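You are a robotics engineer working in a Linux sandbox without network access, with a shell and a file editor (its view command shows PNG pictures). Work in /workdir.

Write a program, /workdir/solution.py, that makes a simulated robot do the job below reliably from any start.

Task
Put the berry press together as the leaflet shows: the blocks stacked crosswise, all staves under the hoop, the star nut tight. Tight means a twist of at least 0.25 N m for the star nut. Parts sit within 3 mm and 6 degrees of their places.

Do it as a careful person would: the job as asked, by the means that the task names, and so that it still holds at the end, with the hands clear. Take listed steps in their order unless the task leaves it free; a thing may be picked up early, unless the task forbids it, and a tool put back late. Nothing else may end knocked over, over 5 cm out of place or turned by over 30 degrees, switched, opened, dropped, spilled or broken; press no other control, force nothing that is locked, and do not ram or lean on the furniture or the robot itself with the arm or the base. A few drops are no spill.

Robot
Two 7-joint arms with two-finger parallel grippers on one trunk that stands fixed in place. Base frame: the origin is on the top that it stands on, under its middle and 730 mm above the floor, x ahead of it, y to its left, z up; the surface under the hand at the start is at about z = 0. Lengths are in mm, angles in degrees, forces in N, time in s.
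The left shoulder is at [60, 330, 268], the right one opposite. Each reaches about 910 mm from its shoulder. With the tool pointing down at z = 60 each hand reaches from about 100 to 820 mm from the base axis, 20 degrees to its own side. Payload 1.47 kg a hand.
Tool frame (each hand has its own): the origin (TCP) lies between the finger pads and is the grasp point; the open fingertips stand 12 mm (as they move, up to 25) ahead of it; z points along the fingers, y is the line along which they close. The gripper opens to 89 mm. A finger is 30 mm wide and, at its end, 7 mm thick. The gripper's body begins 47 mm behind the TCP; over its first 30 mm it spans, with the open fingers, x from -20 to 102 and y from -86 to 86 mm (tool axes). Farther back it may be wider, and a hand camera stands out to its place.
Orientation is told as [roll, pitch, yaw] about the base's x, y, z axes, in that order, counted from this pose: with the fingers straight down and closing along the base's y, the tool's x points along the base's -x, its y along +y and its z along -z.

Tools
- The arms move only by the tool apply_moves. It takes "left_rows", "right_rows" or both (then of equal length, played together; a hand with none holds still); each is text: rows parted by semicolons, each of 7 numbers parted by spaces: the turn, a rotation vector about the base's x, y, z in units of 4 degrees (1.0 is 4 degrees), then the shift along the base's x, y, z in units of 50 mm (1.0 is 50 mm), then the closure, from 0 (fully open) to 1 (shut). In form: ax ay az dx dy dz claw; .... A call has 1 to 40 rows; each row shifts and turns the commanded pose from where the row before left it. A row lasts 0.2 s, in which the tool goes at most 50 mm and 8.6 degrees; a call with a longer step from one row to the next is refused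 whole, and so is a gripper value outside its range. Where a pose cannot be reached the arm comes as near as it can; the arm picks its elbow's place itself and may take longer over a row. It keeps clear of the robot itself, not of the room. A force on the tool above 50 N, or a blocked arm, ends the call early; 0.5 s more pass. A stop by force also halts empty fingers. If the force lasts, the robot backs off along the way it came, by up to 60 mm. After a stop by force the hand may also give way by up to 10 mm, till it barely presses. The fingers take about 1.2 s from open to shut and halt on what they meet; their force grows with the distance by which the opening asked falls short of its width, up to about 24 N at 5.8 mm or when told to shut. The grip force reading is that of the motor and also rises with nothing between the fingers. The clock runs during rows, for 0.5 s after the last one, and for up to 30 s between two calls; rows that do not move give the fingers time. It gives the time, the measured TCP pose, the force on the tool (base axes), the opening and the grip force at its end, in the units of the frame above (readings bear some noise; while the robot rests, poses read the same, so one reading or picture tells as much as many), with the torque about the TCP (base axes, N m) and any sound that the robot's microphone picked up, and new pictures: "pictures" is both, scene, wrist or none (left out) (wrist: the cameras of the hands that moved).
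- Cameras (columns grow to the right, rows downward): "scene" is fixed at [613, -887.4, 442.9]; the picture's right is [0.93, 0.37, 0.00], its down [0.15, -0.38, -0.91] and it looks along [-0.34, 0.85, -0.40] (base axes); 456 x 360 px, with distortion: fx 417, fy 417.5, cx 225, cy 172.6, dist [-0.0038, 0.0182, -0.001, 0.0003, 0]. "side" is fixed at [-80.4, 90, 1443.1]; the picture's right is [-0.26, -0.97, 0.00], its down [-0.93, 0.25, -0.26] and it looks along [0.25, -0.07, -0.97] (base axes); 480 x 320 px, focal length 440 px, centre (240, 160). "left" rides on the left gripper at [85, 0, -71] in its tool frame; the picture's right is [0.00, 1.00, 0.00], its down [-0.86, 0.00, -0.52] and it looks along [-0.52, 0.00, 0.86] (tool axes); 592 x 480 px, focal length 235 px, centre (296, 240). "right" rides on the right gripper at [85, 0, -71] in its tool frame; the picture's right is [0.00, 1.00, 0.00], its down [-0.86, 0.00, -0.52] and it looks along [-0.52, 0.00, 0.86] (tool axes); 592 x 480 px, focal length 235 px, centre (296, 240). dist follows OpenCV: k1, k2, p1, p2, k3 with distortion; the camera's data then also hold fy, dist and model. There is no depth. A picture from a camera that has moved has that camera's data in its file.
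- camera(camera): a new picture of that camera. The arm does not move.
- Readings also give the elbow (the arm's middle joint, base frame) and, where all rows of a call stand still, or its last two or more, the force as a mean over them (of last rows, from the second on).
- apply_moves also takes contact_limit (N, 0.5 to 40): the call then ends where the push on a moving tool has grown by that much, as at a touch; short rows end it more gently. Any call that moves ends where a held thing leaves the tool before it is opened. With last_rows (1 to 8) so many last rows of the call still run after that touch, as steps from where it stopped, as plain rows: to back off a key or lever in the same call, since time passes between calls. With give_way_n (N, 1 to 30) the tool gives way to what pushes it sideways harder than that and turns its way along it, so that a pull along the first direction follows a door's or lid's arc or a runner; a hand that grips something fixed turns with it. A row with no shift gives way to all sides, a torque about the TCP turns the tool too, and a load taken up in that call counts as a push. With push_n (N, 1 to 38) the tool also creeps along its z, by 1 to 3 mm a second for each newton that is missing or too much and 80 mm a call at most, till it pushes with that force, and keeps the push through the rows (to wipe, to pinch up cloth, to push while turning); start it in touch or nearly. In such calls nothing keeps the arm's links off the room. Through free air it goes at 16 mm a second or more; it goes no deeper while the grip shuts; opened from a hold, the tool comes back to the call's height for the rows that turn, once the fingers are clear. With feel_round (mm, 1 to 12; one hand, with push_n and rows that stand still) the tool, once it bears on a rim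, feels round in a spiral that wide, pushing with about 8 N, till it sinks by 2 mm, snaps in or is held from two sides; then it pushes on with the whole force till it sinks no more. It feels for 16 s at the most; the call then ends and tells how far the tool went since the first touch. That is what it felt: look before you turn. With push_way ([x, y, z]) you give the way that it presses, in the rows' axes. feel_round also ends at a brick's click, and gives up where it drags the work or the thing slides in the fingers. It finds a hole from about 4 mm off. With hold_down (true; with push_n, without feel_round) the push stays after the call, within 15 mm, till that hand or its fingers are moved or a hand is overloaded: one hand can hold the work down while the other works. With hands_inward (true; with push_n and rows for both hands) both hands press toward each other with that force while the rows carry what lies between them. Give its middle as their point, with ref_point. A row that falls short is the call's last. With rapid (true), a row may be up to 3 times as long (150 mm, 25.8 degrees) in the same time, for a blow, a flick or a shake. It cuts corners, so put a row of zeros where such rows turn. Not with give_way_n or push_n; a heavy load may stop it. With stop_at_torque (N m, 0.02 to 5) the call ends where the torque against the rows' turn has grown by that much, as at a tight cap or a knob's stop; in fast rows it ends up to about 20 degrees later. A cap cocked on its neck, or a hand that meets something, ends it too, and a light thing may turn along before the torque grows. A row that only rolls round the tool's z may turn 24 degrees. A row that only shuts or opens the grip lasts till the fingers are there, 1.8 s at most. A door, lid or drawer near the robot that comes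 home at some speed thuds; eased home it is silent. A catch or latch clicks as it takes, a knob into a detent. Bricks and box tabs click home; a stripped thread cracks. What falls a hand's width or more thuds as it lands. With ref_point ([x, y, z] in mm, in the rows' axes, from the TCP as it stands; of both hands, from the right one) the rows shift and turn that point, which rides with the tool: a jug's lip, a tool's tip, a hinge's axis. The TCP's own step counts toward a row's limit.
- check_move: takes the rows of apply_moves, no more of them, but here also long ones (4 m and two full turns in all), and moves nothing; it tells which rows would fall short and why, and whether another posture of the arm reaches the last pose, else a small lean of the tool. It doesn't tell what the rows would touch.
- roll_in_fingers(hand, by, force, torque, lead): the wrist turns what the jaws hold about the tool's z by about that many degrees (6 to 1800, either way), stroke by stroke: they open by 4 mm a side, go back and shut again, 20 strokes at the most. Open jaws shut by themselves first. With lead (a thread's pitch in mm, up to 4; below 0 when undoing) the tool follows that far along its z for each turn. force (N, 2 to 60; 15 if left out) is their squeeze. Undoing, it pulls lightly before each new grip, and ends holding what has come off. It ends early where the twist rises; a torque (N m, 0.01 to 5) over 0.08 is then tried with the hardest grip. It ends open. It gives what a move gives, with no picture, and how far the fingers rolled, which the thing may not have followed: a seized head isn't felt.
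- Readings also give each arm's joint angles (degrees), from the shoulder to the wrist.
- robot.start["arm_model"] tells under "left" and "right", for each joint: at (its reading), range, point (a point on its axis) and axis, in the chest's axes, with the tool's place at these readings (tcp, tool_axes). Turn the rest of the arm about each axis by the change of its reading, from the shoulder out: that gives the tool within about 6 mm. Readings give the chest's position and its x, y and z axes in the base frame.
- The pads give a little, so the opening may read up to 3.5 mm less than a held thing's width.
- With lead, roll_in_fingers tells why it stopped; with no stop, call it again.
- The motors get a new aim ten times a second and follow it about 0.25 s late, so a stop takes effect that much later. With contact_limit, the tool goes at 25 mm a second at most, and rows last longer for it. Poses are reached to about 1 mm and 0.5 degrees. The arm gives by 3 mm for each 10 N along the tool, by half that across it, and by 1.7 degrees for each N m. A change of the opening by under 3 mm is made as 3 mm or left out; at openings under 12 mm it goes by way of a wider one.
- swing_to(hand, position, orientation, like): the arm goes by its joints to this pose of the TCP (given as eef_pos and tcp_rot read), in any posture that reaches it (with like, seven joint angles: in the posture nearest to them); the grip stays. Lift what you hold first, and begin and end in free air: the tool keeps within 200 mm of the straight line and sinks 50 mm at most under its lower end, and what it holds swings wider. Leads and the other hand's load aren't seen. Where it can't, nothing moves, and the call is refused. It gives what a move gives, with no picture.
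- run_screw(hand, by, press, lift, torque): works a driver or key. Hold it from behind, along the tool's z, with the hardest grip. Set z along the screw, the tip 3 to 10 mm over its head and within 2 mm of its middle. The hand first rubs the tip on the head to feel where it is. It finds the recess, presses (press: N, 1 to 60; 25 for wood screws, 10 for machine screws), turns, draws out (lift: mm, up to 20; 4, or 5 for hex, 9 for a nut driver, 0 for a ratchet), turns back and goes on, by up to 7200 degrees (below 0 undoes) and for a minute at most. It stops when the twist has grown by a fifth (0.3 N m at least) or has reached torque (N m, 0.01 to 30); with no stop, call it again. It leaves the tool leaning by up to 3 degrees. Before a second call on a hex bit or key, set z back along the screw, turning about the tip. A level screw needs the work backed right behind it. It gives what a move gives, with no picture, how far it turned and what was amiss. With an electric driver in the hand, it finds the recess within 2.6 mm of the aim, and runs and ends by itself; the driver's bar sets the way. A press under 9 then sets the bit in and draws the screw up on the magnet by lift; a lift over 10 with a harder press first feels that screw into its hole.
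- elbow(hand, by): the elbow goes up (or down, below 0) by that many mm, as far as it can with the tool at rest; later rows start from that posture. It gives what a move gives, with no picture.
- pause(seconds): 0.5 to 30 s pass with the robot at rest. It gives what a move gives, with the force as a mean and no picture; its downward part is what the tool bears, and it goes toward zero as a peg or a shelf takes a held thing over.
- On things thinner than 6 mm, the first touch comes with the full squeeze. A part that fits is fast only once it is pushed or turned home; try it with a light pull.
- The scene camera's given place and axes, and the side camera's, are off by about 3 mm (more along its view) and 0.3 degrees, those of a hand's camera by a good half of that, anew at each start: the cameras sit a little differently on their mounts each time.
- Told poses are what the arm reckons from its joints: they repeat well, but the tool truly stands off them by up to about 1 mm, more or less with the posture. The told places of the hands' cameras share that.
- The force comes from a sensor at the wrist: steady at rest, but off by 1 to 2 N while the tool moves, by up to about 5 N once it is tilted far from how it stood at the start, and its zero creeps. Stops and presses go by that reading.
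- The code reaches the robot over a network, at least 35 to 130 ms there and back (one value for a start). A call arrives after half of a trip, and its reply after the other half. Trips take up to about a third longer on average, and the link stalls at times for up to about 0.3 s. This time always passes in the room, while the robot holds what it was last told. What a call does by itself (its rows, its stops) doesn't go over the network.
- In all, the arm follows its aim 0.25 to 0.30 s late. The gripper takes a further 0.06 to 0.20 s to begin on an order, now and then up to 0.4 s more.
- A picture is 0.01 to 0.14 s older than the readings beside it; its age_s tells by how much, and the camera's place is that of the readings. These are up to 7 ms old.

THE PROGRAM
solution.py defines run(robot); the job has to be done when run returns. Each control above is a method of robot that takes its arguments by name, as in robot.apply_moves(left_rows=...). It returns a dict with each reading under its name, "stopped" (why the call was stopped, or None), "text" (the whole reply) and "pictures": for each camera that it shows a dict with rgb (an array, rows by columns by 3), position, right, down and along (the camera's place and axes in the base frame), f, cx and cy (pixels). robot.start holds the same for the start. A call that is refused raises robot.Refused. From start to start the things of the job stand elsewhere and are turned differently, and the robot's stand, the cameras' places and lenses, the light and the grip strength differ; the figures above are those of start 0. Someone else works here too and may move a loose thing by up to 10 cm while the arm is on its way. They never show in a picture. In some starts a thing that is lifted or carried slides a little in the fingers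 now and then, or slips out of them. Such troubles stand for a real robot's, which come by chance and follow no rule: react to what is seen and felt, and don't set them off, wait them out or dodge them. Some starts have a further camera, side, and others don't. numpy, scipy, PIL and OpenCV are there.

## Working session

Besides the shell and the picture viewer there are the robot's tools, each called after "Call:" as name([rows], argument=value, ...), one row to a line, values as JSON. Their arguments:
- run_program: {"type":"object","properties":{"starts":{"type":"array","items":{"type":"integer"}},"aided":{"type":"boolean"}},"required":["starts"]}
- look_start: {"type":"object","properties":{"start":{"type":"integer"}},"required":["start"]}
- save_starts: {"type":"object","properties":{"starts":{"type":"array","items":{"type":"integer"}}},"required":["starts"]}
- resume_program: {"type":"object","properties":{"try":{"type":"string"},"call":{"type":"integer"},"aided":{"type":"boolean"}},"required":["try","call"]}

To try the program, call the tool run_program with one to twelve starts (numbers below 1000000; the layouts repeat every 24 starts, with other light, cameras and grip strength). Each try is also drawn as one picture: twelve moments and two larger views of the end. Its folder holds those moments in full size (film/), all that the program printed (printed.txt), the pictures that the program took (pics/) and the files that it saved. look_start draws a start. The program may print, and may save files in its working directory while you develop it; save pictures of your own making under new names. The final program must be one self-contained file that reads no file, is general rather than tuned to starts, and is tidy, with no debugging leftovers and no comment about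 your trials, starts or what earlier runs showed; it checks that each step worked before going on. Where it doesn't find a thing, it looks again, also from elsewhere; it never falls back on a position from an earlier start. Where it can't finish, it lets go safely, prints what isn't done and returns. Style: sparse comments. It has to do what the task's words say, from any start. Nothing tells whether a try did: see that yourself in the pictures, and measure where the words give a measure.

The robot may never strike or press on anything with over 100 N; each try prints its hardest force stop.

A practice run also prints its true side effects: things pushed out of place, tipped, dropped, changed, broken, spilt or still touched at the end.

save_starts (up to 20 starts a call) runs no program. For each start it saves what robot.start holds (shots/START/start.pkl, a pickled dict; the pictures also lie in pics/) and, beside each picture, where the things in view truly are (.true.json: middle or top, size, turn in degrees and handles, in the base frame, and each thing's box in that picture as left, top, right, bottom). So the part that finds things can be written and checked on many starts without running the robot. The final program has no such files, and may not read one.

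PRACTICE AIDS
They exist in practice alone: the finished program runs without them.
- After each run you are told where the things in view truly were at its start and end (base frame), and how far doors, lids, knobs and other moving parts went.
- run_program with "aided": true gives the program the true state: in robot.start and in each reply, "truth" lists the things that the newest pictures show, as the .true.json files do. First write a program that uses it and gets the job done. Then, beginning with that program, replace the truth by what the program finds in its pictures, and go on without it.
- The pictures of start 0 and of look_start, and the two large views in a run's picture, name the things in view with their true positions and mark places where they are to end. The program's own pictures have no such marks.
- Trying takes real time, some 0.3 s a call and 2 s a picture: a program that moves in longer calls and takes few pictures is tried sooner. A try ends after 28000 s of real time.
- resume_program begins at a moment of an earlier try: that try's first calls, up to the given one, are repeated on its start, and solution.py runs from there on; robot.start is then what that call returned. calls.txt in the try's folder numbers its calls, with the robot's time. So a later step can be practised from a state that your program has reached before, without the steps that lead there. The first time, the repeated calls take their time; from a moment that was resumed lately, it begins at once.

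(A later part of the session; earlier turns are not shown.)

```bash
cd /workdir; cat src/f_plan.py
```

```text
# ---------------------------------------------------------------- grasps

class Grasp:
    """The hand's pose in a thing's frame. A final grasp may also set the thing into the press."""

    def __init__(self, pose, width, cost=0.0, final=True):
        self.pose, self.width, self.cost, self.final = pose, width, cost, final


def pinches(anchor, closing, tilts, depth, width, cost=0.0, final=True, down=-EZ):
    """Grasps with the fingertips so deep past the anchor, leaning by each tilt."""
    for tilt in tilts:
        approach = turn(closing, tilt) @ down
        R = np.c_[np.cross(closing, approach), closing, approach]
        yield Grasp(hand_at(vec(*anchor) + depth * approach, R, width), width, cost, final)


def both_ways(*values):
    return sorted({sign * value for value in values for sign in (1, -1)})


def stave_grasps():
    yield from pinches((0, 0, 39), EY, [0], 11, 12)
    yield from pinches((0, 0, 39), EY, both_ways(12, 24), 11, 12, 2)
    for z, cost in ((28, 2), (12, 3), (40, 5)):
        yield from pinches((0, 0, z), EY, both_ways(30, 45, 60, 90), 4, 12, cost, False)
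        yield from pinches((0, 0, z), EX, both_ways(0, 15, 30, 45), 4, 31, cost, False)
        for tilt in both_ways(30, 45, 60, 90):
            above = (13.5 * np.cos(np.radians(tilt)) - 3.5) * np.sign(tilt)
            yield from pinches((0, -above, z), EX, [tilt], 0, 31, cost + 1, False)


def block_grasps():
    for depth, cost in ((3, 0), (-2, 1.5)):
        yield from pinches((0, 0, 0), EX, both_ways(0, 15, 30, 45, 60), depth, 74, cost)
        for x in both_ways(0, 12, 24):
            yield from pinches((x, 0, 0), EY, both_ways(0, 15, 30, 45), depth, 22, cost + abs(x) / 12)
    for x, side in itertools.product(both_ways(0, 20), (1, -1)):
        yield from pinches((x, 0, 0), EZ, both_ways(0, 20, 40), -1, 26, 2, False, side * EY)


def plate_grasps():
    for side, closing in itertools.product((1, -1), (EY, -EY)):
        yield from pinches((28 * side, 25, 10), closing, [0], 0, 48.3)
        yield from pinches((28 * side, 25, 11), closing, [12 * side * closing[1]], 0, 48.3, 3)
        yield from pinches((0, 25.5, 10), closing, [20 * side], 0, 50, 1, False)


def nut_grasps():
    yield from pinches((0, 0, 32), EY, [0], 0, 44)
    for closing, width in ((EY, 44), (EX, 49.5)):
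        yield from pinches((0, 0, 38), closing, both_ways(20, 30, 45, 60, 90), 9, width, 2, False)


def spins(step):
    return [Pose(R=turn(EZ, yaw)) for yaw in range(0, 360, step)]


def flips(height):
    return [Pose(), Pose(height * EZ, turn(EY, 180))]


GRASPS = {STRAINER: [*pinches((-2.6, 0, 12), EY, [30], 0, 21), *pinches((2.6, 0, 12), EY, [-30], 0, 21, 3)],
          DISC: [*pinches((0, 0, 2.5), EY, [0], 0, 58), *pinches((-6, 0, 7), EY, [20], 0, 58, 3), *pinches((6, 0, 7), EY, [-20], 0, 58, 3)],
          HOOP: [*pinches((0, 66, 2), EY, [0], 0, 23), *pinches((0, 66, 2), -EY, [0], 0, 23)],
          PLATE: [*plate_grasps()], BLOCK: [*block_grasps()], STAVE: [*stave_grasps()], NUT: [*nut_grasps()]}
ROUND = (STRAINER, DISC, HOOP, NUT)
SPINS = {STRAINER: spins(15), PLATE: spins(360), BLOCK: spins(180), DISC: spins(15), STAVE: spins(180), HOOP: spins(12), NUT: spins(60)}
FLIPS = {PLATE: flips(16), BLOCK: flips(0), DISC: flips(10), STAVE: flips(0)}


def twins(thing):
    """All the poses in which the thing looks as it does."""
    return [thing.pose @ flip @ spin for flip in FLIPS.get(thing.shape, [Pose()]) for spin in SPINS[thing.shape]]


def misfit(thing, seat):
    """How far the thing is from a seat, in mm and in degrees."""
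    pose = min(twins(thing), key=lambda twin: twin.gap(seat)[1])
    distance = norm(pose(thing.shape.middle) - seat(thing.shape.middle))
    return distance, angle(pose.R[:, 2], seat.R[:, 2]) if thing.shape in ROUND else pose.gap(seat)[1]


# ---------------------------------------------------------------- planning

NEAR, CRUISE, STEEPEST = 50.0, 168.0, 63.0


def backed_off(hand, by=NEAR):
    """The hand drawn back as steeply as the thing between its fingers allows."""
    return hand.shifted(by * unit(EZ - hand.R[:, 1] * hand.R[2, 1]))


def raised(hand, carried=np.empty((0, 3))):
    """The hand lifted until it, and the points that it carries, pass over everything on the mat."""
    lowest = hand(np.r_[hand_corners(20).reshape(-1, 3), carried])[:, 2].min()
    return hand.shifted(EZ * max(0, CRUISE - lowest))


def hand_gap(points, hand, opening, offsets=np.zeros((1, 3))):
    """The least distance between the points and the hand, when that is shifted by each of the offsets."""
    middles, halves = hand_boxes(opening)
    points = points[norm(points[:, :2] - hand(vec(20, 0, -70))[:2]) < 170]
    local = hand.local(points - offsets[:, None]).reshape(-1, 3)
    low, high = (middles - halves).min(0) - 30, (middles + halves).max(0) + 30
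    local = local[((local > low) & (local < high)).all(1)].astype(np.float32)
    gaps = [30.0]
    for middle, half in zip(middles.astype(np.float32), halves.astype(np.float32)):
        near = local[np.abs(local[:, 2] - middle[2]) < half[2] + min(gaps)]
        gaps.append(box_distance(near - middle, half).min(initial=30))
    return min(gaps)


def crowding(gap, margin):
    return 25 * max(0, 1 - gap / (6 + 2 * margin)) ** 2


class Way:
    """A way down to a hand pose that has been checked for room."""

    def __init__(self, pose, grasp, cost):
        self.pose, self.grasp, self.cost = pose, grasp, cost
        self.hand = pose @ grasp.pose
        self.opening = self.gap = self.top = self.joints = None


class Move:
    def __init__(self, arm, thing, pick, put):
        self.arm, self.thing, self.pick, self.put = arm, thing, pick, put
        self.cost = pick.cost + pick.grasp.cost + put.cost


class Space:
    """What one arm has to keep clear of."""

    def __init__(self, arm, points, scene):
        self.arm, self.points, self.scene = arm, points, scene

    def tall(self):
        return cKDTree(self.points[self.points[:, 2] > 100])

    def ground_gap(self, hand, width):
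        tip = reach(width)
        ends = [(x, y * (width / 2 + 3), tip - z) for x, z in ((-15, 4), (-12, 0), (0, 0), (12, 0), (15, 4)) for y in (-1, 1)]
        points = hand(np.r_[ends, hand_corners(width)[2:].reshape(-1, 3)])
        return (points[:, 2] - self.scene.ground(points)).min()

    def gap(self, hand, width, opening):
        """The room round the open hand on its way down, and round the fingers as they close."""
        near = backed_off(hand)
        rise = np.arange(0, raised(near).t[2] - near.t[2] + 25, 25)
        offsets = np.r_[np.linspace(0, near.t - hand.t, 4, endpoint=False), near.t - hand.t + np.outer(rise, EZ)]
        return min(hand_gap(self.points, hand, opening, offsets), hand_gap(self.points, hand, width))

    def link_gap(self, joints):
        return self.tall.query(links(self.arm.chain.forward(joints)[2])[:, -8:])[0].min(1) - LINK_RADIUS

    def ways(self, poses, grasp, shape):
        """Those ways to these poses of a thing in which the hand points down enough."""
        ways = []
        for pose in poses:
            R = pose.R @ grasp.pose.R
            tilt = angle(R[:, 2], -EZ)
            if tilt < STEEPEST and abs(R[2, 1]) < 0.45:
                way = Way(pose, grasp, tilt / 15 + (tilt / 50) ** 4 + 3 * max(0, -R[2, 0]) + 10 * abs(R[2, 1]))
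                if self.ground_gap(way.hand, grasp.width) > 1.2 and not any(max(way.hand.gap(bad)) < 20 for bad in self.arm.shunned):
                    way.top = raised(backed_off(way.hand), grasp.pose.local(shape.skin))
                    ways.append(way)
        return ways

    def within_reach(self, ways):
        if not ways:
            return []
        high, high_ok = self.arm.chain.solve([way.top for way in ways])
        low, low_ok = self.arm.chain.solve([way.hand for way in ways], high)
        gaps = self.link_gap(low)
        for way, joints, strain, gap in zip(ways, high, np.maximum(strains(high), strains(low)), gaps):
            way.joints = joints
            way.cost += strain + crowding(gap, 6)
        ok = high_ok & low_ok & (gaps > 0) & (np.abs(high - low).max(1) < 70) & (low[:, 3] < 171)
        return sorted(itertools.compress(ways, ok), key=lambda way: way.cost)

    def clear(self, way, widenings, margin):
        """Chooses how far to open the fingers and adds the cost of that; false if there is no room."""
        best = np.inf
        for extra, cost in widenings:
            if cost < best:
                opening = min(FULL_OPENING, way.grasp.width + extra)
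                gap = self.gap(way.hand, way.grasp.width, opening)
                if gap >= margin and cost + crowding(gap, margin) < best:
                    best, way.opening, way.gap = cost + crowding(gap, margin), opening, gap
        way.cost += best
        return np.isfinite(best)


def strains(joints):
    """A cost for postures near a joint's end, at full stretch or with the wrist straight."""
    q = np.abs(joints)
    excess = np.c_[(q[:, 6] - 120) / 25, (q[:, 4] - 100) / 30, (q[:, 3] - 158) / 5, (60 - q[:, 3]) / 12, (30 - joints[:, 5]) / 10]
    return np.sum(np.maximum(excess, 0) ** 2, 1) + q[:, 6] / 180 + q[:, 0] / 90


PICK_WIDENINGS = ((22, 0), (15, 1), (9, 5))
PUT_WIDENINGS = ((12, 0), (7, 1))


def best_put(space, shape, grasp, goals, margin):
    best = None
    for way in space.within_reach(space.ways(goals, grasp, shape)):
        if best and way.cost > best.cost - 1:
            break
        if space.clear(way, PUT_WIDENINGS, margin) and (not best or way.cost < best.cost):
            best = way
    return best


def best_move(space, thing, goals, grasps, margin, put_margin, limit):
    """The cheapest way for this arm to take the thing to one of the goals, if there is one under the limit."""
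    poses, best, puts = twins(thing), None, {}
    grasps = [g for g in grasps if any((goal.R @ g.pose.R)[2, 2] < -np.cos(np.radians(STEEPEST)) for goal in goals)]
    picks = [way for grasp in grasps for way in space.ways(poses, grasp, thing.shape)]
    for pick in sorted(space.within_reach(picks), key=lambda way: way.cost + way.grasp.cost):
        grasp = pick.grasp
        if pick.cost + grasp.cost + min((put.cost for put in puts.values() if put), default=0) > limit:
            break
        if puts.get(grasp, True) and space.clear(pick, PICK_WIDENINGS, margin) and pick.cost + grasp.cost < limit:
            if grasp not in puts:
                puts[grasp] = best_put(space, thing.shape, grasp, goals, put_margin)
            if puts[grasp] and pick.cost + grasp.cost + puts[grasp].cost < limit:
                best = Move(space.arm, thing, pick, puts[grasp])
                limit = best.cost - 0.5
    return best


def lying(R):
    """The nearest turn in which one of the thing's axes is upright."""
    k = np.abs(R[2]).argmax()
    axis = R[:, k] * np.sign(R[2, k])
    return turn(np.cross(axis, EZ), angle(axis, EZ)) @ R


def upright(thing):
    return max(twin.R[2, 2] for twin in twins(thing)) > 0.9


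def resting(shape, spot, R):
    """The poses in which a shape that is turned by R, and then about the vertical, rests on a spot."""
    lift = spot - R @ shape.middle
    lift[2] = spot[2] - (shape.skin @ R[2]).min()
    return [Pose(lift, R).turned(turn(EZ, yaw), spot) for yaw in range(0, 360, 30)]


class Planner:
    """Chooses the next thing to carry, and how."""

    def __init__(self, arms, scene):
        self.arms, self.scene = arms, scene

    def space(self, arm, without=()):
        other, = (a for a in self.arms if a is not arm)
        skins = [thing.skin for thing in self.scene.things if thing not in without]
        return Space(arm, np.concatenate(skins + [other.home_skin]), self.scene)

    def spots(self, thing):
        """Free places on the mat, the roomiest and nearest first."""
        grid = self.scene.mat.pose(vec(*itertools.product(range(-120, 131, 10), range(-380, 381, 10), [MAT])))
        others = [t for t in self.scene.things if t is not thing and t.shape is not UNDERLAY]
        taken = np.concatenate([t.skin for t in others] + [[t.middle for t in others]])
        room = cKDTree(taken[:, :2]).query(grid[:, :2])[0] - np.abs(thing.shape.skin[:, :2]).max()
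        liking = np.minimum(room, 65) - norm(grid - thing.middle) / 40
        liking[room < 10] = -np.inf
        spots = []
        while len(spots) < 6 and np.isfinite(liking.max()):
            spots.append(grid[liking.argmax()])
            liking[norm(grid - spots[-1]) < 100] = -np.inf
        return spots

    def covering(self, thing, without=()):
        """The loose things that lie over this one."""
        points = thing.pose(thing.shape.core)
        return [other for other in self.scene.parts if other is not thing and other not in without
                and hidden(points + 300 * EZ, points, [other]).any()]

    def cheapest(self, things, goals, grasps, margins, without=()):
        best = None
        for thing in things:
            if self.covering(thing, without):
                continue
            for arm in sorted(self.arms, key=lambda arm: -arm.side * thing.middle[1]):
                space = self.space(arm, [thing, *without])
                best = best_move(space, thing, goals, grasps, *margins, best.cost - 0.5 if best else np.inf) or best
            if best and best.cost < 7:
                break
        return best

    def to_seat(self, things, goals, margin, without=()):
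        grasps = [grasp for grasp in GRASPS[things[0].shape] if grasp.final]
        return self.cheapest(things, goals, grasps, (margin, 0.3), without)

    def aside(self, thing, margin, turns, goals=(), without=()):
        """A move to a free place; with goals, to one from which the thing can go on toward them."""
        for R in turns:
            for spot in self.spots(thing):
                poses = resting(thing.shape, spot, R)
                for _ in range(3):
                    move = self.cheapest([thing], poses, GRASPS[thing.shape], (margin, 3), without)
                    if not move:
                        break
                    if not goals or self.goes_on(thing, move.put.pose, goals, without):
                        return move
                    poses = [pose for pose in poses if pose.gap(move.put.pose)[1] > 40]
        return None

    def goes_on(self, thing, pose, goals, without):
        real, thing.pose = thing.pose, pose
        move = self.to_seat([thing], goals, 3, without) if upright(thing) else self.aside(thing, 3, [np.eye(3)], (), without)
        thing.pose = real
        return move and move.cost < 25

    @staticmethod
    def turns(thing):
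        """The ways to put the thing down: upright, as it lies, or halfway round if it is upside down."""
        R = lying(thing.pose.R)
        if upright(thing):
            return [np.eye(3)]
        return [np.eye(3), turn(EY, 90) if R[2, 2] < -0.9 else R]

    def next_move(self, things, goals, margin):
        """A move to a seat, or else one that makes it possible."""
        move = self.to_seat(things, goals, margin)
        if move and move.cost < 16:
            return move
        for thing in sorted(things, key=lambda thing: -thing.skin[:, 2].max()):
            if not upright(thing) and thing.moves < 6:
                turning = self.aside(thing, margin, [np.eye(3)], goals)
                if turning and (not move or turning.cost < move.cost):
                    return turning
        for thing in things:
            move = move or thing.moves < 6 and self.make_room(thing, goals, margin)
        return move

    def make_room(self, thing, goals, margin, depth=2):
        """A move that puts the thing aside, or one of those that stand in the way of that."""
        move = self.aside(thing, margin, self.turns(thing), goals)
        if move or not depth:
            return move
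        neighbours = sorted((t for t in self.scene.parts if t is not thing and not t.seat and t.moves < 4),
                            key=lambda t: norm(t.middle - thing.middle))[:5]
        for without in [[t] for t in neighbours] + [neighbours + self.covering(thing)]:
            wanted = goals and self.to_seat([thing], goals, margin, without)
            wanted = wanted or self.aside(thing, margin, self.turns(thing), (), without)
            for blocker in self.blockers(wanted, margin) if wanted else ():
                move = self.make_room(blocker, (), margin, depth - 1)
                if move:
                    return move
        return None

    def blockers(self, move, margin):
        ways = (move.pick, move.put)
        return self.covering(move.thing) + [
            thing for thing in self.scene.parts if thing is not move.thing and not thing.seat
            and any(Space(move.arm, thing.skin, self.scene).gap(w.hand, w.grasp.width, w.opening) < margin + 3 for w in ways)]

    def clear_press(self, intruders, stage, margin):
        """A move that takes a stray part in the press to its seat, or out."""
        for thing in intruders:
            move = len(intruders) == 1 and thing.shape is stage.shape and self.to_seat([thing], self.scene.goals(stage), margin)
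            move = move or self.aside(thing, margin, self.turns(thing))
            if move:
                return move
        return None

    def put_down(self, arm, goals):
        """A way to put the load down as it now sits in the fingers: at one of the goals, or else aside."""
        thing, space = arm.load, self.space(arm, [arm.load])
        grasp = Grasp(arm.hold.inv(), arm.width + 1)
        places = [resting(thing.shape, spot, R) for R in [np.eye(3), lying(thing.pose.R)] for spot in self.spots(thing)]
        for poses in [goals] + places:
            way = best_put(space, thing.shape, grasp, poses, 0.3)
            if way:
                return way
        raise Trouble(f'no place for the {thing.shape.name}')
```

```bash
cd /workdir; cat src/i_watch.py src/j_job.py
```

```text
# ---------------------------------------------------------------- keeping watch

def station(x, y, pitch, yaw=0.0):
    R = hand_down(yaw, pitch)
    return Pose(vec(x, y, 330) - R @ CAMERA, R)


def stations(rows, ys, yaw):
    """A round of places to look from, there and back along the rows, on either side."""
    return [station(x, side * y, pitch, side * yaw) for side in (1, -1)
            for k, (x, pitch) in enumerate(rows) for y in ys[::(-1) ** k]]


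ROUNDS = [stations(((240, 35), (400, 12), (520, 25)), (410, 270, 130), 0),
          stations(((200, 40), (330, 30), (480, 15)), (480, 340, 200, 50), -30),
          stations(((280, 50), (420, -10)), (450, 300, 150, 20), 35)]
TABLE = vec(-90, -600), vec(800, 600)
SLID = vec(4, 4, 0.15, 0.01, 0.01, 4)
NUDGED = vec(2, 2, 0.4, 0.6, 0.6, 2)
LOOSE = vec(3, 3, 3, 4, 4, 4)
HELD = vec(0.5, 0.4, 0.25, 0.15, 0.3, 0.7)
SLIPPED = vec(6, 0.8, 6, 2, 8, 3)


def there(thing, doubt=1.0):
    return thing.score > doubt * (0.21 if thing.shape is NUT else 0.32)


class Watch:
    """Finds the things and keeps the scene up to date."""

    def __init__(self, arms, scene, pilot):
        self.arms, self.scene, self.pilot = arms, scene, pilot
        self.reported = set()

    def tour(self, poses, arm=None):
        views = []
        for pose in poses:
            looker = arm or self.arms[int(pose.t[1] < 0)]
            if hand_gap(self.pilot.planner.space(looker).points, pose, FULL_OPENING) > 8 and self.pilot.visit(looker, raised(pose)):
                if looker.opening < FULL_OPENING - 5:
                    looker.grip(FULL_OPENING)
                if pose.t[2] < looker.aim.t[2] - 3:
                    looker.go(pose, contact_limit=8)
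                views.append(looker.look())
        return views

    def round_press(self, arm, sights, height=RING_TOP):
        """Views of the press, each from a distance, a slant and a bearing."""
        poses = []
        for distance, slant, bearing in sights:
            R = hand_down(bearing * arm.side, 23 - slant)
            eye = self.scene.press.pose(height * EZ) - distance * turn(EZ, bearing * arm.side) @ turn(EY, -slant) @ -EZ
            poses.append(Pose(eye - R @ CAMERA, R))
        return self.tour(poses, arm)

    def survey(self):
        scene, views = self.scene, []
        for poses in ROUNDS:
            views += self.tour(poses)
            search = Search(views, TABLE)
            scene.things += self.find_press(search) if scene.missing(PRESS) else []
            scene.things += search.find(UNDERLAY, 1, scene.things) if scene.missing(UNDERLAY) else []
            if not scene.missing(PRESS) and not scene.missing(UNDERLAY):
                break
        else:
            raise Trouble('the press was not found')
        sights = (330, 0, 20), (230, 5, 30), (240, 35, -50), (230, 20, -110), (230, 10, 110), (320, 20, -60)
        close = [view for arm in self.arms[::-1] for view in self.round_press(arm, sights)]
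        calibrate([scene.press], views + close, [], [LEVEL])
        balance(views, scene.mat)
        found = self.search(views)
        things = [thing for thing in scene.things if thing.shape is not STAND]
        scene.press.pose.t[2], scene.mat.pose.t[2] = MAT, 0
        calibrate(things, views + close, scene.things, [SLIDING if t.shape in (PRESS, UNDERLAY) else ANY for t in things])
        for thing in found:
            self.settle(thing, views)
        if not self.complete():
            self.find_missing(rounds=ROUNDS[1:], views=views)

    def find_press(self, search):
        """The press, turned so that its spout matches too."""
        found = search.find(PRESS, 1, [thing for thing in self.scene.things if thing.shape is STAND])
        rivals = [Thing(PRESS, press.pose @ spin) for press in found for spin in spins(36)]
        for rival in rivals:
            fit(rival, search.views, (), LEVEL, (4, 3, 2))
        return sorted(rivals, key=lambda rival: rival.score)[-1:]

    def complete(self):
        return not any(self.scene.missing(shape) for shape in (RACK, BOARD, *PARTS))

    def search(self, views):
        """Adds the missing things that these views show."""
        scene = self.scene
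        middle = scene.mat.pose.t[:2]
        search, count = Search(views, (middle - (400, 480), middle + (345, 480))), len(scene.things)
        for shape in (RACK, BOARD, *PARTS):
            if scene.missing(shape):
                scene.things += search.find(shape, scene.missing(shape), scene.things)
        return scene.things[count:]

    def settle(self, thing, views):
        """Refines the pose, and lays the thing level if it looks so."""
        others = [other for other in self.scene.things if other is not thing]
        fit(thing, views, others, LOOSE, (3, 2, 2))
        if thing.shape is BLOCK:
            polish(thing, views, others)
        righting = lying(thing.pose.R) @ thing.pose.R.T
        thing.level = False
        if norm(rotvec(righting)) < 5:
            rival = Thing(thing.shape, thing.pose.turned(righting, thing.middle))
            drop = rival.skin[:, 2].min() - self.scene.ground(rival.skin).max()
            rival.pose = rival.pose.shifted(-EZ * drop * (abs(drop) < 4))
            fit(rival, views, others, SLID, (3, 2, 2))
            if rival.score > thing.score - 0.025:
                thing.pose, thing.score, thing.level = rival.pose, rival.score, True

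    def gone(self, things, views, doubt=1.0):
        """Those of the things that these views should show, and don't."""
        gone = []
        for thing in things:
            near = [view for view in views if norm(view.pose.t - thing.middle) < 400]
            if near and not thing.seat and thing.shape not in (STAND, UNDERLAY, BOARD):
                probe = Thing(thing.shape, thing.pose)
                match = fit(probe, near, [other for other in self.scene.things if other is not thing], NUDGED, (3, 2, 2))
                if match.coverage > 0.3 and not there(probe, doubt):
                    gone.append(thing)
        return gone

    def confirm(self, arm, view):
        """Makes sure that nothing under the hand has been moved."""
        if arm.load:
            view.mask(arm.load.skin)
        near = [thing for thing in self.scene.parts if thing is not arm.load and (thing, thing.moves) not in self.reported
                and norm((thing.middle - arm.pose.t)[:2]) < 200]
        gone = self.gone(near, [view], 0.7)
        if gone:
            self.reported.update((thing, thing.moves) for thing in gone)
            raise Lost(gone)

    def refine(self, thing, views):
        before = thing.pose
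        fit(thing, views, self.scene.things, SLID if thing.level else NUDGED, (6, 5, 4, 3, 2, 2))
        if not there(thing):
            thing.pose = before
            raise Lost([thing])

    def inspect(self, thing, views):
        """Finds how a thing lies that was put down level."""
        others = [other for other in self.scene.things if other is not thing]
        rival = Thing(thing.shape, thing.pose)
        fit(thing, views, others, SLID, (5, 4, 3, 2, 2))
        fit(rival, views, others, ANY, (8, 8, 6, 4, 3, 2, 2))
        thing.level = rival.score < thing.score + 0.1
        if not thing.level:
            thing.pose, thing.score = rival.pose, rival.score

    def refine_press(self, views):
        press = self.scene.press
        probe = Thing(PRESS, press.pose)
        fit(probe, views, [thing for thing in self.scene.things if thing is not press], SLIDING, (5, 4, 3, 2, 2))
        if not there(probe):
            raise Lost([press])
        self.scene.shift_press(probe.pose)

    def follow_load(self, arm, view):
        """Finds how the load sits in the fingers, also after it has slid."""
        thing, tool = arm.load, view.tool
        others = [other for other in self.scene.things if other is not thing]
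        fit(thing, [view], others, HELD, (5, 4, 3, 3, 2, 2), tool.R)
        pads = tool(EZ * (reach(arm.opening) - 10))
        slips = [thing.pose.turned(turn(tool.R[:, 1], a), pads).shifted(tool.R @ vec(x, 0, z))
                 for x in range(-12, 13, 2) for z in range(-6, 22, 3) for a in range(-30, 31, 3)]
        scores = rough_scores([view], thing.shape, np.array([p.t for p in slips]), np.array([p.R for p in slips]))
        best = thing.score + 0.08
        for k in np.argsort(-scores)[:6]:
            rival = Thing(thing.shape, slips[k])
            fit(rival, [view], others, SLIPPED, (5, 4, 3, 2, 2), tool.R)
            if rival.score > best:
                thing.pose, thing.score, best = rival.pose, rival.score, rival.score
        arm.hold = tool.inv() @ thing.pose

    def find_missing(self, places=(), rounds=ROUNDS, views=()):
        """Looks over the table for what has moved or is missing: near these places first, then all over, then from elsewhere."""
        tours = list(rounds)
        if len(places):
            near = [pose for pose in tours[0] if norm(np.array(places)[:, :2] - pose(CAMERA)[:2]).min() < 250]
            tours[:1] = near, [pose for pose in tours[0] if pose not in near]
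        views = list(views)
        for poses in tours:
            views += self.tour(poses)
            gone = self.gone(self.scene.things, views)
            if self.scene.press in gone:
                for press in self.find_press(Search(views, TABLE)):
                    self.scene.shift_press(Pose((*press.pose.t[:2], MAT), press.pose.R))
            self.scene.things = [thing for thing in self.scene.things if thing not in gone or thing.shape is PRESS]
            for thing in self.search(views) if len(views) > 2 else ():
                self.settle(thing, views)
            if self.complete():
                return
# ---------------------------------------------------------------- the job

PECKS = np.r_[[vec(0, 0, 0)], polar(1.5, np.arange(0, 360, 60)), polar(2.8, np.arange(15, 375, 45))]
GOOD_FIT = 2.2, 4.5


class Job:
    def __init__(self, robot):
        self.robot, self.scene = robot, Scene()
        self.arms = [Arm(robot, name) for name in HANDS]
        self.planner = Planner(self.arms, self.scene)
        self.pilot = Pilot(self.planner)
        self.watch = Watch(self.arms, self.scene, self.pilot)
        self.doubts, self.tries, self.tight = [], 0, False

    def undone(self):
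        return [stage for stage in STAGES if self.scene.open_seats(stage)]

    def work(self):
        self.watch.survey()
        setbacks = collections.Counter()
        while self.undone():
            try:
                self.recover()
                self.step(self.undone()[0])
            except Trouble as trouble:
                if isinstance(trouble, Lost):
                    self.doubts.append(trouble.things)
                progress = sum(bool(thing.seat) for thing in self.scene.parts)
                setbacks[progress] += 1
                if setbacks[progress] > 14:
                    raise

    def recover(self):
        """Notes what has slipped out of a hand, and finds what is no longer where it was."""
        for arm in self.arms:
            if arm.load:
                arm.grip(0)
                if arm.empty:
                    self.doubts.append([arm.load])
                    self.scene.things.remove(arm.load)
                    arm.load = None
        if self.doubts and not any(arm.load for arm in self.arms):
            self.watch.find_missing([thing.middle for things in self.doubts for thing in things])
            self.doubts.clear()

    def step(self, stage):
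        for arm in self.arms:
            if arm.load:
                self.tries += 1
                wanted = arm.load.shape is stage.shape and self.tries < 4 and not self.doubts and not self.scene.intruders(arm.load)
                return self.put(arm, self.planner.put_down(arm, self.scene.goals(stage) if wanted else []))
        move, self.tries = self.plan(stage), 0
        self.pick(move)
        self.put(move.arm, move.put)

    def plan(self, stage):
        scene, planner = self.scene, self.planner
        things = [thing for thing in scene.all(stage.shape) if not thing.seat]
        if not things:
            raise Lost([])
        intruders = scene.intruders()
        for margin in (3, 1, -1):
            if intruders:
                move = planner.clear_press(intruders, stage, margin)
            else:
                move = planner.next_move(things, scene.goals(stage), margin)
            if move:
                return move
        for arm in self.arms:
            arm.shunned.clear()
        raise Lost(intruders or things)

    def pick(self, move):
        arm, thing, way = move.arm, move.thing, move.pick
        width = way.grasp.width
        thing.pose = way.pose
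        with arm.trying(way.hand):
            self.pilot.fly(arm, way.top, way.joints)
            if not arm.reaches(backed_off(way.hand), way.hand):
                raise Trouble(f'the {thing.shape.name} is out of reach this way')
        views = [arm.look()]
        self.watch.confirm(arm, views[0])
        arm.set_opening(way.opening)
        with arm.trying(way.hand):
            arm.go(backed_off(way.hand), contact_limit=8)
            views.append(arm.look())
            self.watch.refine(thing, views)
            hand = thing.pose @ way.grasp.pose
            if self.planner.space(arm, [thing]).gap(hand, width, way.opening) < min(0, way.gap - 1):
                raise Trouble(f'no room for the fingers at the {thing.shape.name}')
            arm.move(backed_off(hand, 35), backed_off(hand, 10), hand, pace=(5, 5, 2.5), contact_limit=4)
            if arm.pose.gap(hand)[0] > 3:
                raise Lost([thing])
            arm.grip(0)
            if not -5 < arm.opening - width < 3:
                arm.grip(way.opening)
                raise Lost([thing])
        arm.load, arm.hold, arm.width = thing, arm.pose.inv() @ thing.pose, arm.opening
        arm.hold.t[1] = way.grasp.pose.inv().t[1]
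        thing.seat, thing.moves = None, thing.moves + 1
        near = backed_off(arm.aim)
        arm.go(backed_off(arm.aim, 24), near, raised(near, arm.carried), pace=(6, 15, 25))

    def put(self, arm, way):
        thing, stage, seat = arm.load, ASIDE, None
        if isinstance(way.pose, Goal):
            stage, seat = way.pose.stage, way.pose.seat
        screwed = seat and thing.shape is NUT
        way = wound_back(way) if screwed else way
        with arm.trying(way.hand):
            self.pilot.fly(arm, way.top, way.joints)
            if not arm.reaches(way.hand):
                raise Trouble(f'the {thing.shape.name} cannot be put down this way')
        target = self.line_up(arm, way, stage)
        self.lower(arm, target, stage)
        if screwed:
            self.screw_on(arm, seat)
        else:
            self.release(arm, way, target)
            self.check(arm, thing, seat)

    def line_up(self, arm, way, stage):
        """Brings the load over its place by sight, and gives the pose that it is to have there."""
        thing, press = arm.load, self.scene.press
        target = way.pose.shifted(-EZ * stage.drop)
        in_press = press.pose.inv() @ target
        space = self.planner.space(arm, [thing])
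        for look in range(4):
            view = arm.look()
            self.watch.follow_load(arm, view)
            if stage is not ASIDE:
                self.watch.refine_press([view])
                target = press.pose @ in_press
            elif not look and not self.doubts:
                self.watch.confirm(arm, view)
            hand = target @ arm.hold.inv()
            lowest = hand.shifted(EZ * stage.drop)
            if max(lowest.gap(way.hand)) > 2.5:
                if min(space.gap(lowest, way.grasp.width, way.opening), space.ground_gap(lowest, way.grasp.width)) < 0:
                    raise Trouble(f'the {thing.shape.name} has slid in the fingers')
            hover = hand.shifted(EZ * stage.hover)
            error = max(arm.pose.gap(hover))
            if error > 0.4:
                arm.go(arm.corrected(hover) if look else hover, contact_limit=8)
            if error < 2:
                break
        return target

    def lower(self, arm, target, stage):
        """Feels the load down into its place, trying all round where it catches on an edge."""
        tare, start = arm.force, arm.aim
        floor = start.t[2] - (arm.load.pose.t[2] - target.t[2]) - 8
        for peck in PECKS:
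            if peck.any():
                above = arm.aim.shifted(EZ * 2.5)
                arm.go(above, Pose((*(start.t + peck)[:2], above.t[2]), start.R), pace=3)
            while True:
                before = arm.pose.t[2]
                free = arm.shift(EZ * (floor - arm.aim.t[2]), pace=1.3, contact_limit=3.5)
                if arm.empty:
                    raise Trouble(f'the {arm.load.shape.name} has slipped out')
                side = (arm.force - tare) * (1, 1, 0)
                if norm(side) > 1.5:
                    arm.shift(unit(side) * min(1.5, norm(side) / 5))
                if free or arm.load.pose.t[2] - target.t[2] < stage.drop:
                    return
                if before - arm.pose.t[2] < 1 or norm(side) < 1.5 and peck.any():
                    break
            if not stage.guided:
                return
        raise Trouble(f'the {arm.load.shape.name} does not go in')

    @staticmethod
    def release(arm, way, target):
        arm.load.pose, arm.load = Pose((*arm.load.pose.t[:2], target.t[2]), target.R), None
        arm.grip(way.opening)
        arm.go(backed_off(arm.aim, 24), backed_off(arm.aim), pace=(6, 13))

    def check(self, arm, thing, seat):
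        """Looks how the thing has come to lie, and takes it as seated if it is close enough."""
        views = []
        for _ in range(2):
            if views:
                self.pilot.rise(arm)
            views.append(arm.look())
            self.watch.inspect(thing, views)
            if seat:
                self.watch.refine_press(views)
            if there(thing, 0.8) and (not seat or np.less(misfit(thing, self.scene.press.pose @ seat), GOOD_FIT).all()):
                thing.seat = seat
                return
        if not there(thing, 0.8):
            self.scene.things.remove(thing)
            raise Lost([thing])

    def screw_on(self, arm, seat):
        nut = arm.load
        start = arm.pose
        for _ in range(7):
            if not arm.move(arm.aim.turned(turn(EZ, -40), nut.pose.t), push_n=4, stop_at_torque=0.3):
                break
        held_at = arm.pose.t[2]
        arm.shift(EZ * 5, pace=1, contact_limit=4)
        if arm.pose.t[2] > held_at + 3:
            raise Trouble('the star nut did not take the thread')
        arm.load = None
        for _ in range(6):
            arm.read(self.robot.roll_in_fingers(hand=arm.name, by=900, force=20, torque=0.5, lead=1.5))
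            if 'rose to the torque' in (arm.stopped or ''):
                self.tight = True
                break
        arm.aim, arm.claw = arm.pose, 1 - arm.opening / FULL_OPENING
        arm.go(backed_off(arm.aim), pace=8)
        nut.pose, nut.seat = self.scene.press.pose @ seat, seat


def wound_back(way):
    """The same way with the wrist turned back, so that it has nearly a whole turn ahead."""
    back = way.joints[6] + 155
    spin = turn(EZ, back), way.pose.t
    wound = Way(way.pose.turned(*spin), way.grasp, way.cost)
    wound.opening, wound.top, wound.joints = way.opening, way.top.turned(*spin), way.joints - back * np.eye(7)[6]
    return wound


ASIDE = Stage('aside', None, [], 12, 0, guided=False)


def run(robot):
    job = Job(robot)
    try:
        job.work()
    except Trouble as trouble:
        print(f'Stopped: {trouble}. Not done:', ', '.join(stage.name for stage in job.undone()))
    for arm in job.arms:
        job.pilot.park(arm)
```

```bash
cd /workdir; cat harness.py dev.py lg rl.py mont.py; cat solution.py; ls runs | tail
```

```text
import os
os.environ.setdefault('OMP_NUM_THREADS','1')
import sys; sys.path.insert(0,'/workdir')
import dev,pickle,cv2,time,traceback,functools,numpy as np
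cv2.setNumThreads(1)
S=dev.load(); globals().update({k:v for k,v in S.__dict__.items() if not k.startswith('__')})
open('built.py','w').write(dev.build())
LOG=open('log.txt','w'); T0=time.time(); ST=dict(n=0,t=0,truth={},pic=0,rt=0,job=None,view=None)
os.makedirs('ov',exist_ok=True)
def log(*a): print('%4d %5.0f %4.0f'%(ST['n'],ST['t'],time.time()-T0),*a,file=LOG,flush=True)
NAME={'round strainer':STRAINER,'half pressing plate':PLATE,'press block':BLOCK,'red thrust disc':DISC,'basket stave':STAVE}
def f1(v): return '('+' '.join('%.1f'%x for x in np.ravel(v))+')'
def desc(t):
    R=t.pose.R; return '%s %s y%.1f t%.1f sc%.2f%s'%(t.shape.name,f1(t.middle),heading(R[:,0]),angle(R[:,2],EZ),t.score,'L' if t.level else '')
def err(t):
    L=[k for k in ST['truth'] if NAME.get(k['name']) is t.shape]
    if not L: return ''
    k=min(L,key=lambda k:norm(np.array(k['centre'])-t.middle)); e=t.middle-k['centre']
    if norm(e)>25: return ''
    return 'ERR%s true y%s t%s'%(f1(e),k['yaw'],k['tilt'])
class Proxy:
    def __init__(s,r): s.r=r; s.start=r.start; s.Refused=r.Refused
    def __getattr__(s,name):
        f=getattr(s.r,name)
        def call(**k):
            t=time.time(); ST['n']+=1
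            try: r=f(**k)
            except s.r.Refused as e:
                log('   REFUSED',name,str(e)[:200]); raise
            ST['rt']+=time.time()-t; ST['t']=r.get('time',ST['t'])
            if name=='camera': ST['truth']=r.get('truth',[])
            hand=k.get('hand') or k.get('camera') or ('left' if 'left_rows' in k else 'right')
            if name=='check_move':
                if 'every row is in reach' not in r['text']: log('   CHECK',r['text'][:300])
            elif name!='camera':
                log('      .',name[:5],hand[0],f1(r[hand+'_eef_pos']),f1(r[hand+'_tcp_rot']),'F',f1(r[hand+'_wrist_force']),'op',r[hand+'_opening'],'j7 %.0f'%r[hand+'_joint angles'][6],(r.get('stopped') or '').replace('the force on the tool changed by as much as was asked','TOUCH').split('; the commanded')[0][:160])
                snd=[v for kk,v in r.items() if 'sound' in kk or 'heard' in kk]
                if snd: log('   SOUND',snd)
            return r
        return call
COL={'stave':(0,255,0),'block':(255,255,0),'base':(0,255,255)}
def overlay(view,tag,things=None):
    allt=ST['job'].scene.things; s=2
    im=cv2.resize(view.rgb[...,::-1],None,fx=s,fy=s,interpolation=cv2.INTER_CUBIC)
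    for t in things or allt:
        if not len(t.shape.points): continue
        m=Match(t,[view],allt)
        for u,v in view.project(t.pose(t.shape.points[m.index])):
            cv2.circle(im,(int(((u+.5)*s-.5)*16),int(((v+.5)*s-.5)*16)),16,COL.get(t.shape.name,(255,0,255)),-1,cv2.LINE_AA,4)
    cv2.imwrite('ov/%04d_%s.jpg'%(view.n,tag),im,[1,88])
def dump(tag):
    J=ST['job']
    d=dict(things=[(t.shape.name,t.pose.t,t.pose.R,t.score,t.level,t.moves,[(i,j) for i,st in enumerate(STAGES) for j,q in enumerate(st.seats) if q is t.seat]) for t in J.scene.things],
        arms=[dict(error=a.mount.error.copy(),white=a.mount.white,claw=a.claw,aim=(a.aim.t,a.aim.R),load=J.scene.things.index(a.load) if a.load in J.scene.things else None,hold=a.hold and (a.hold.t,a.hold.R),width=a.width) for a in J.arms],start={k:v for k,v in J.robot.start.items() if k!='pictures'})
    pickle.dump(d,open('ov/%04d_%s.state'%(ST['n'],tag),'wb'))
def wrap(cls,name,before=None,after=None):
    raw=cls.__dict__[name]; static=isinstance(raw,staticmethod); f=raw.__func__ if static else raw
    def g(*a,**k):
        c=before(*a,**k) if before else None
        try: r=f(*a,**k)
        except Trouble as e:
            if after: after(c,e,*a,**k)
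            raise
        if after: after(c,r,*a,**k)
        return r
    setattr(cls,name,staticmethod(g) if static else g)
def a_look(c,v,arm):
    v.n=ST['n']; ST['view']=v
    pickle.dump(dict(jpg=cv2.imencode('.png',v.rgb)[1],told=(v.told.t,v.told.R),f=v.f,centre=v.centre,tool=(v.tool.t,v.tool.R),opening=arm.opening,hand=arm.name,error=arm.mount.error.copy(),white=arm.mount.white,truth=ST['truth']),open('ov/%04d.view'%v.n,'wb'))
wrap(Arm,'look',after=a_look)
def a_survey(c,r,w,*a,**k):
    log('SURVEY',r or '',[f1(a.mount.error*[1,1,1,10,10,10]) for a in w.arms],'missing',[(s.name,w.scene.missing(s)) for s in (RACK,BOARD,*PARTS) if w.scene.missing(s)])
    for t in w.scene.things[1:]:
        if t not in c: log('    ',desc(t),err(t))
wrap(Watch,'survey',lambda w:[],a_survey)
wrap(Watch,'find_missing',lambda w,*a,**k:(log('FIND',a and a[0]),list(w.scene.things))[1],a_survey)
def a_gone(c,r,w,things,views,*a):
    if r: log('  GONE',[desc(t) for t in r]); overlay(views[-1],'gone')
wrap(Watch,'gone',after=a_gone)
def a_refine(c,r,w,t,views):
    log('   refine',desc(t),'moved',f1(t.pose.t-c.t),'%.1f'%c.gap(t.pose)[1],err(t),r or ''); overlay(views[-1],'refine',[t])
wrap(Watch,'refine',lambda w,t,v:t.pose,a_refine)
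wrap(Watch,'inspect',lambda w,t,v:t.pose,a_refine)
def a_press(c,r,w,views): log('   press moved',f1(w.scene.press.pose.t-c.t),'%.2f'%c.gap(w.scene.press.pose)[1],r or '')
wrap(Watch,'refine_press',lambda w,v:w.scene.press.pose,a_press)
def a_load(c,r,w,arm,view):
    d=arm.hold@c.inv(); t=arm.load
    log('   load',desc(t),'in hand',f1(arm.hold(t.shape.middle)-c(t.shape.middle)),f1(rotvec(d.R)),err(t)); overlay(view,'load',[t,w.scene.press])
wrap(Watch,'follow_load',lambda w,arm,v:arm.hold,a_load)
def a_plan(c,m,j,st):
    if isinstance(m,Exception): return log('PLAN failed',st.name,m)
    log('PLAN',st.name,'%.1fs'%(time.time()-c),desc(m.thing),m.arm.name,'final' if isinstance(m.put.pose,Goal) else 'ASIDE','to',f1(m.put.pose.t),'gap %.1f %.1f'%(m.pick.gap,m.put.gap),'cost %.1f %.1f %.1f'%(m.pick.cost,m.pick.grasp.cost,m.put.cost),'w',m.pick.grasp.width,'op',m.pick.opening,m.put.opening,'tilt %d %d'%(angle(m.pick.hand.R[:,2],-EZ),angle(m.put.hand.R[:,2],-EZ)))
wrap(Job,'plan',lambda j,st:(dump('plan'),time.time())[1],a_plan)
def a_lower(c,r,j,arm,target,stage): log('  LOWER',r or '','calls',ST['n']-c[0],'height %.1f'%(arm.load.pose.t[2]-target.t[2]),'side',f1((arm.aim.t-c[1])[:2]))
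wrap(Job,'lower',lambda j,arm,*a:(ST['n'],arm.aim.t),a_lower)
def a_check(c,r,j,arm,t,seat):
    log('  CHECK',desc(t),'seated' if t.seat else 'NOT SEATED' if seat else 'aside',f1(misfit(t,j.scene.press.pose@seat)) if seat else '',err(t),r or '')
wrap(Job,'check',after=a_check)
wrap(Job,'step',after=lambda c,r,*a:r and log('TROUBLE',r))
wrap(Job,'recover',after=lambda c,r,*a:r and log('TROUBLE in recover',r))
wrap(Planner,'put_down',lambda p,arm,goals:log('  REPLAN put',len(goals)))
init=Job.__init__
def init2(s,r): init(s,r); ST['job']=s
Job.__init__=init2
SH={s.name:s for s in (STAND,PRESS,UNDERLAY,RACK,BOARD,HOOP,STRAINER,DISC,PLATE,NUT,BLOCK,STAVE)}
def restore(J,d):
    J.scene.things[:]=[]
    for n,t,R,sc,lv,mv,seat in d['things']:
        k=Thing(SH[n],Pose(t,R),sc); k.level,k.moves=lv,mv; k.seat=STAGES[seat[0][0]].seats[seat[0][1]] if seat else None; J.scene.things.append(k)
    for a,e in zip(J.arms,d['arms']):
        a.mount.error,a.mount.white,a.claw,a.aim,a.width=e['error'],e['white'],e['claw'],Pose(*e['aim']),e['width']
        if e['load'] is not None: a.load,a.hold=J.scene.things[e['load']],Pose(*e['hold'])
def main(robot,state=None):
    robot=Proxy(robot)
    if state:
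        d=pickle.load(open(state,'rb')); robot.start={**d['start'],**robot.start}; ST['n']=int(os.path.basename(state)[:4])
        Watch.survey=lambda w:restore(ST['job'],d)
    try: S.run(robot)
    except Exception:
        log('CRASH',traceback.format_exc()); print('CRASH')
    log('END','undone',[s.name for s in ST['job'].undone()],'robot time %.0f'%ST['rt'])
import sys,glob,pickle,types,time
import numpy as np, cv2
np.set_printoptions(precision=2,suppress=True,linewidth=170)
def build():
    return '\n\n'.join(open(f).read() for f in sorted(glob.glob('/workdir/src/*.py')))
def load():
    m=types.ModuleType('sol'); src=build(); open('/workdir/_built.py','w').write(src); exec(compile(src,'/workdir/_built.py','exec'),m.__dict__); sys.modules['sol']=m; return m
OFF={6:(0,100),8:(0,100),9:(-50,150),10:(-50,50),13:(0,50),15:(0,100),19:(0,100),21:(0,100),23:(-50,150)}
def off(i): return np.array([*OFF.get(i%24,(0,0)),0.])
def data(i): return pickle.load(open(f'/workdir/data/{i}.pkl','rb'))
#!/bin/bash
# lg run from to [all]
f=runs/$1/log.txt
if [ -n "$4" ]; then awk -v a=$2 -v b=$3 '$1>=a && $1<=b' $f | cut -c1-200; else awk -v a=${2:-0} -v b=${3:-99999} '$1>=a && $1<=b' $f | grep -v '^.\{15\}       \.' | grep -v "press moved\|CHECK [lr][ei][fg]" | cut -c1-200; fi
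from vt import *
import glob,os
def f1(v): return '('+' '.join('%.1f'%x for x in np.ravel(v))+')'
class FR:
    def __init__(s,st): s.start=st
def state(run,n):
    f=[f for f in sorted(glob.glob(f'runs/{run}/ov/*.state')) if int(os.path.basename(f)[:4])<=n][-1]
    d=pickle.load(open(f,'rb')); J=Job(FR(d['start'])); J.scene.things[:]=[]
    for n,t,R,sc,lv,mv,seat in d['things']:
        k=Thing(SH[n],Pose(t,R),sc); k.level,k.moves=lv,mv; k.seat=STAGES[seat[0][0]].seats[seat[0][1]] if seat else None; J.scene.things.append(k)
    for a,e in zip(J.arms,d['arms']):
        a.mount.error,a.mount.white,a.claw,a.aim,a.width=e['error'],e['white'],e['claw'],Pose(*e['aim']),e['width']
    return J
def view(run,n,J=None):
    d=pickle.load(open(f'runs/{run}/ov/%04d.view'%n,'rb')); t,R=d['told']
    if J: m=J.arms[HANDS.index(d['hand'])].mount
    else: m=Mount(); m.error,m.white=d['error'],d['white']
    v=View(dict(position=t,right=R[:,0],down=R[:,1],along=R[:,2],f=d['f'],cx=d['centre'][0]+.5,cy=d['centre'][1]+.5,rgb=cv2.imdecode(d['jpg'],1)),m,Pose(*d['tool']),d['opening']); v.truth=d['truth']; v.hand=d['hand']; v.n=n
    return v
def numbers(run): return [int(os.path.basename(f)[:4]) for f in sorted(glob.glob(f'runs/{run}/ov/*.view'))]
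def near(J,p,shape=None): return min([t for t in J.scene.things if shape in (None,t.shape)],key=lambda t:norm(t.middle-p))
import cv2,numpy as np,sys
def mont(files,cols,out,s=1,labels=None):
    ims=[cv2.imread(f) if isinstance(f,str) else f for f in files]
    ims=[cv2.resize(i,None,fx=s,fy=s,interpolation=cv2.INTER_CUBIC if s>1 else cv2.INTER_AREA) if i is not None else np.zeros((10,10,3),np.uint8) for i in ims]
    h=max(i.shape[0] for i in ims);w=max(i.shape[1] for i in ims)
    rows=(len(ims)+cols-1)//cols
    M=np.zeros((rows*h,cols*w,3),np.uint8)
    for k,i in enumerate(ims):
        i=i.copy()
        if labels: cv2.putText(i,str(labels[k]),(5,20),0,0.6,(0,255,0),2)
        M[k//cols*h:k//cols*h+i.shape[0],k%cols*w:k%cols*w+i.shape[1]]=i
    cv2.imwrite(out,M)
exec(open('/workdir/harness.py').read())
def run(robot): main(robot)
017_start0
018_start0
019_start0
020_start0
021_start0
021_start1
022_start0
022_start1
023_start0
023_start1
```

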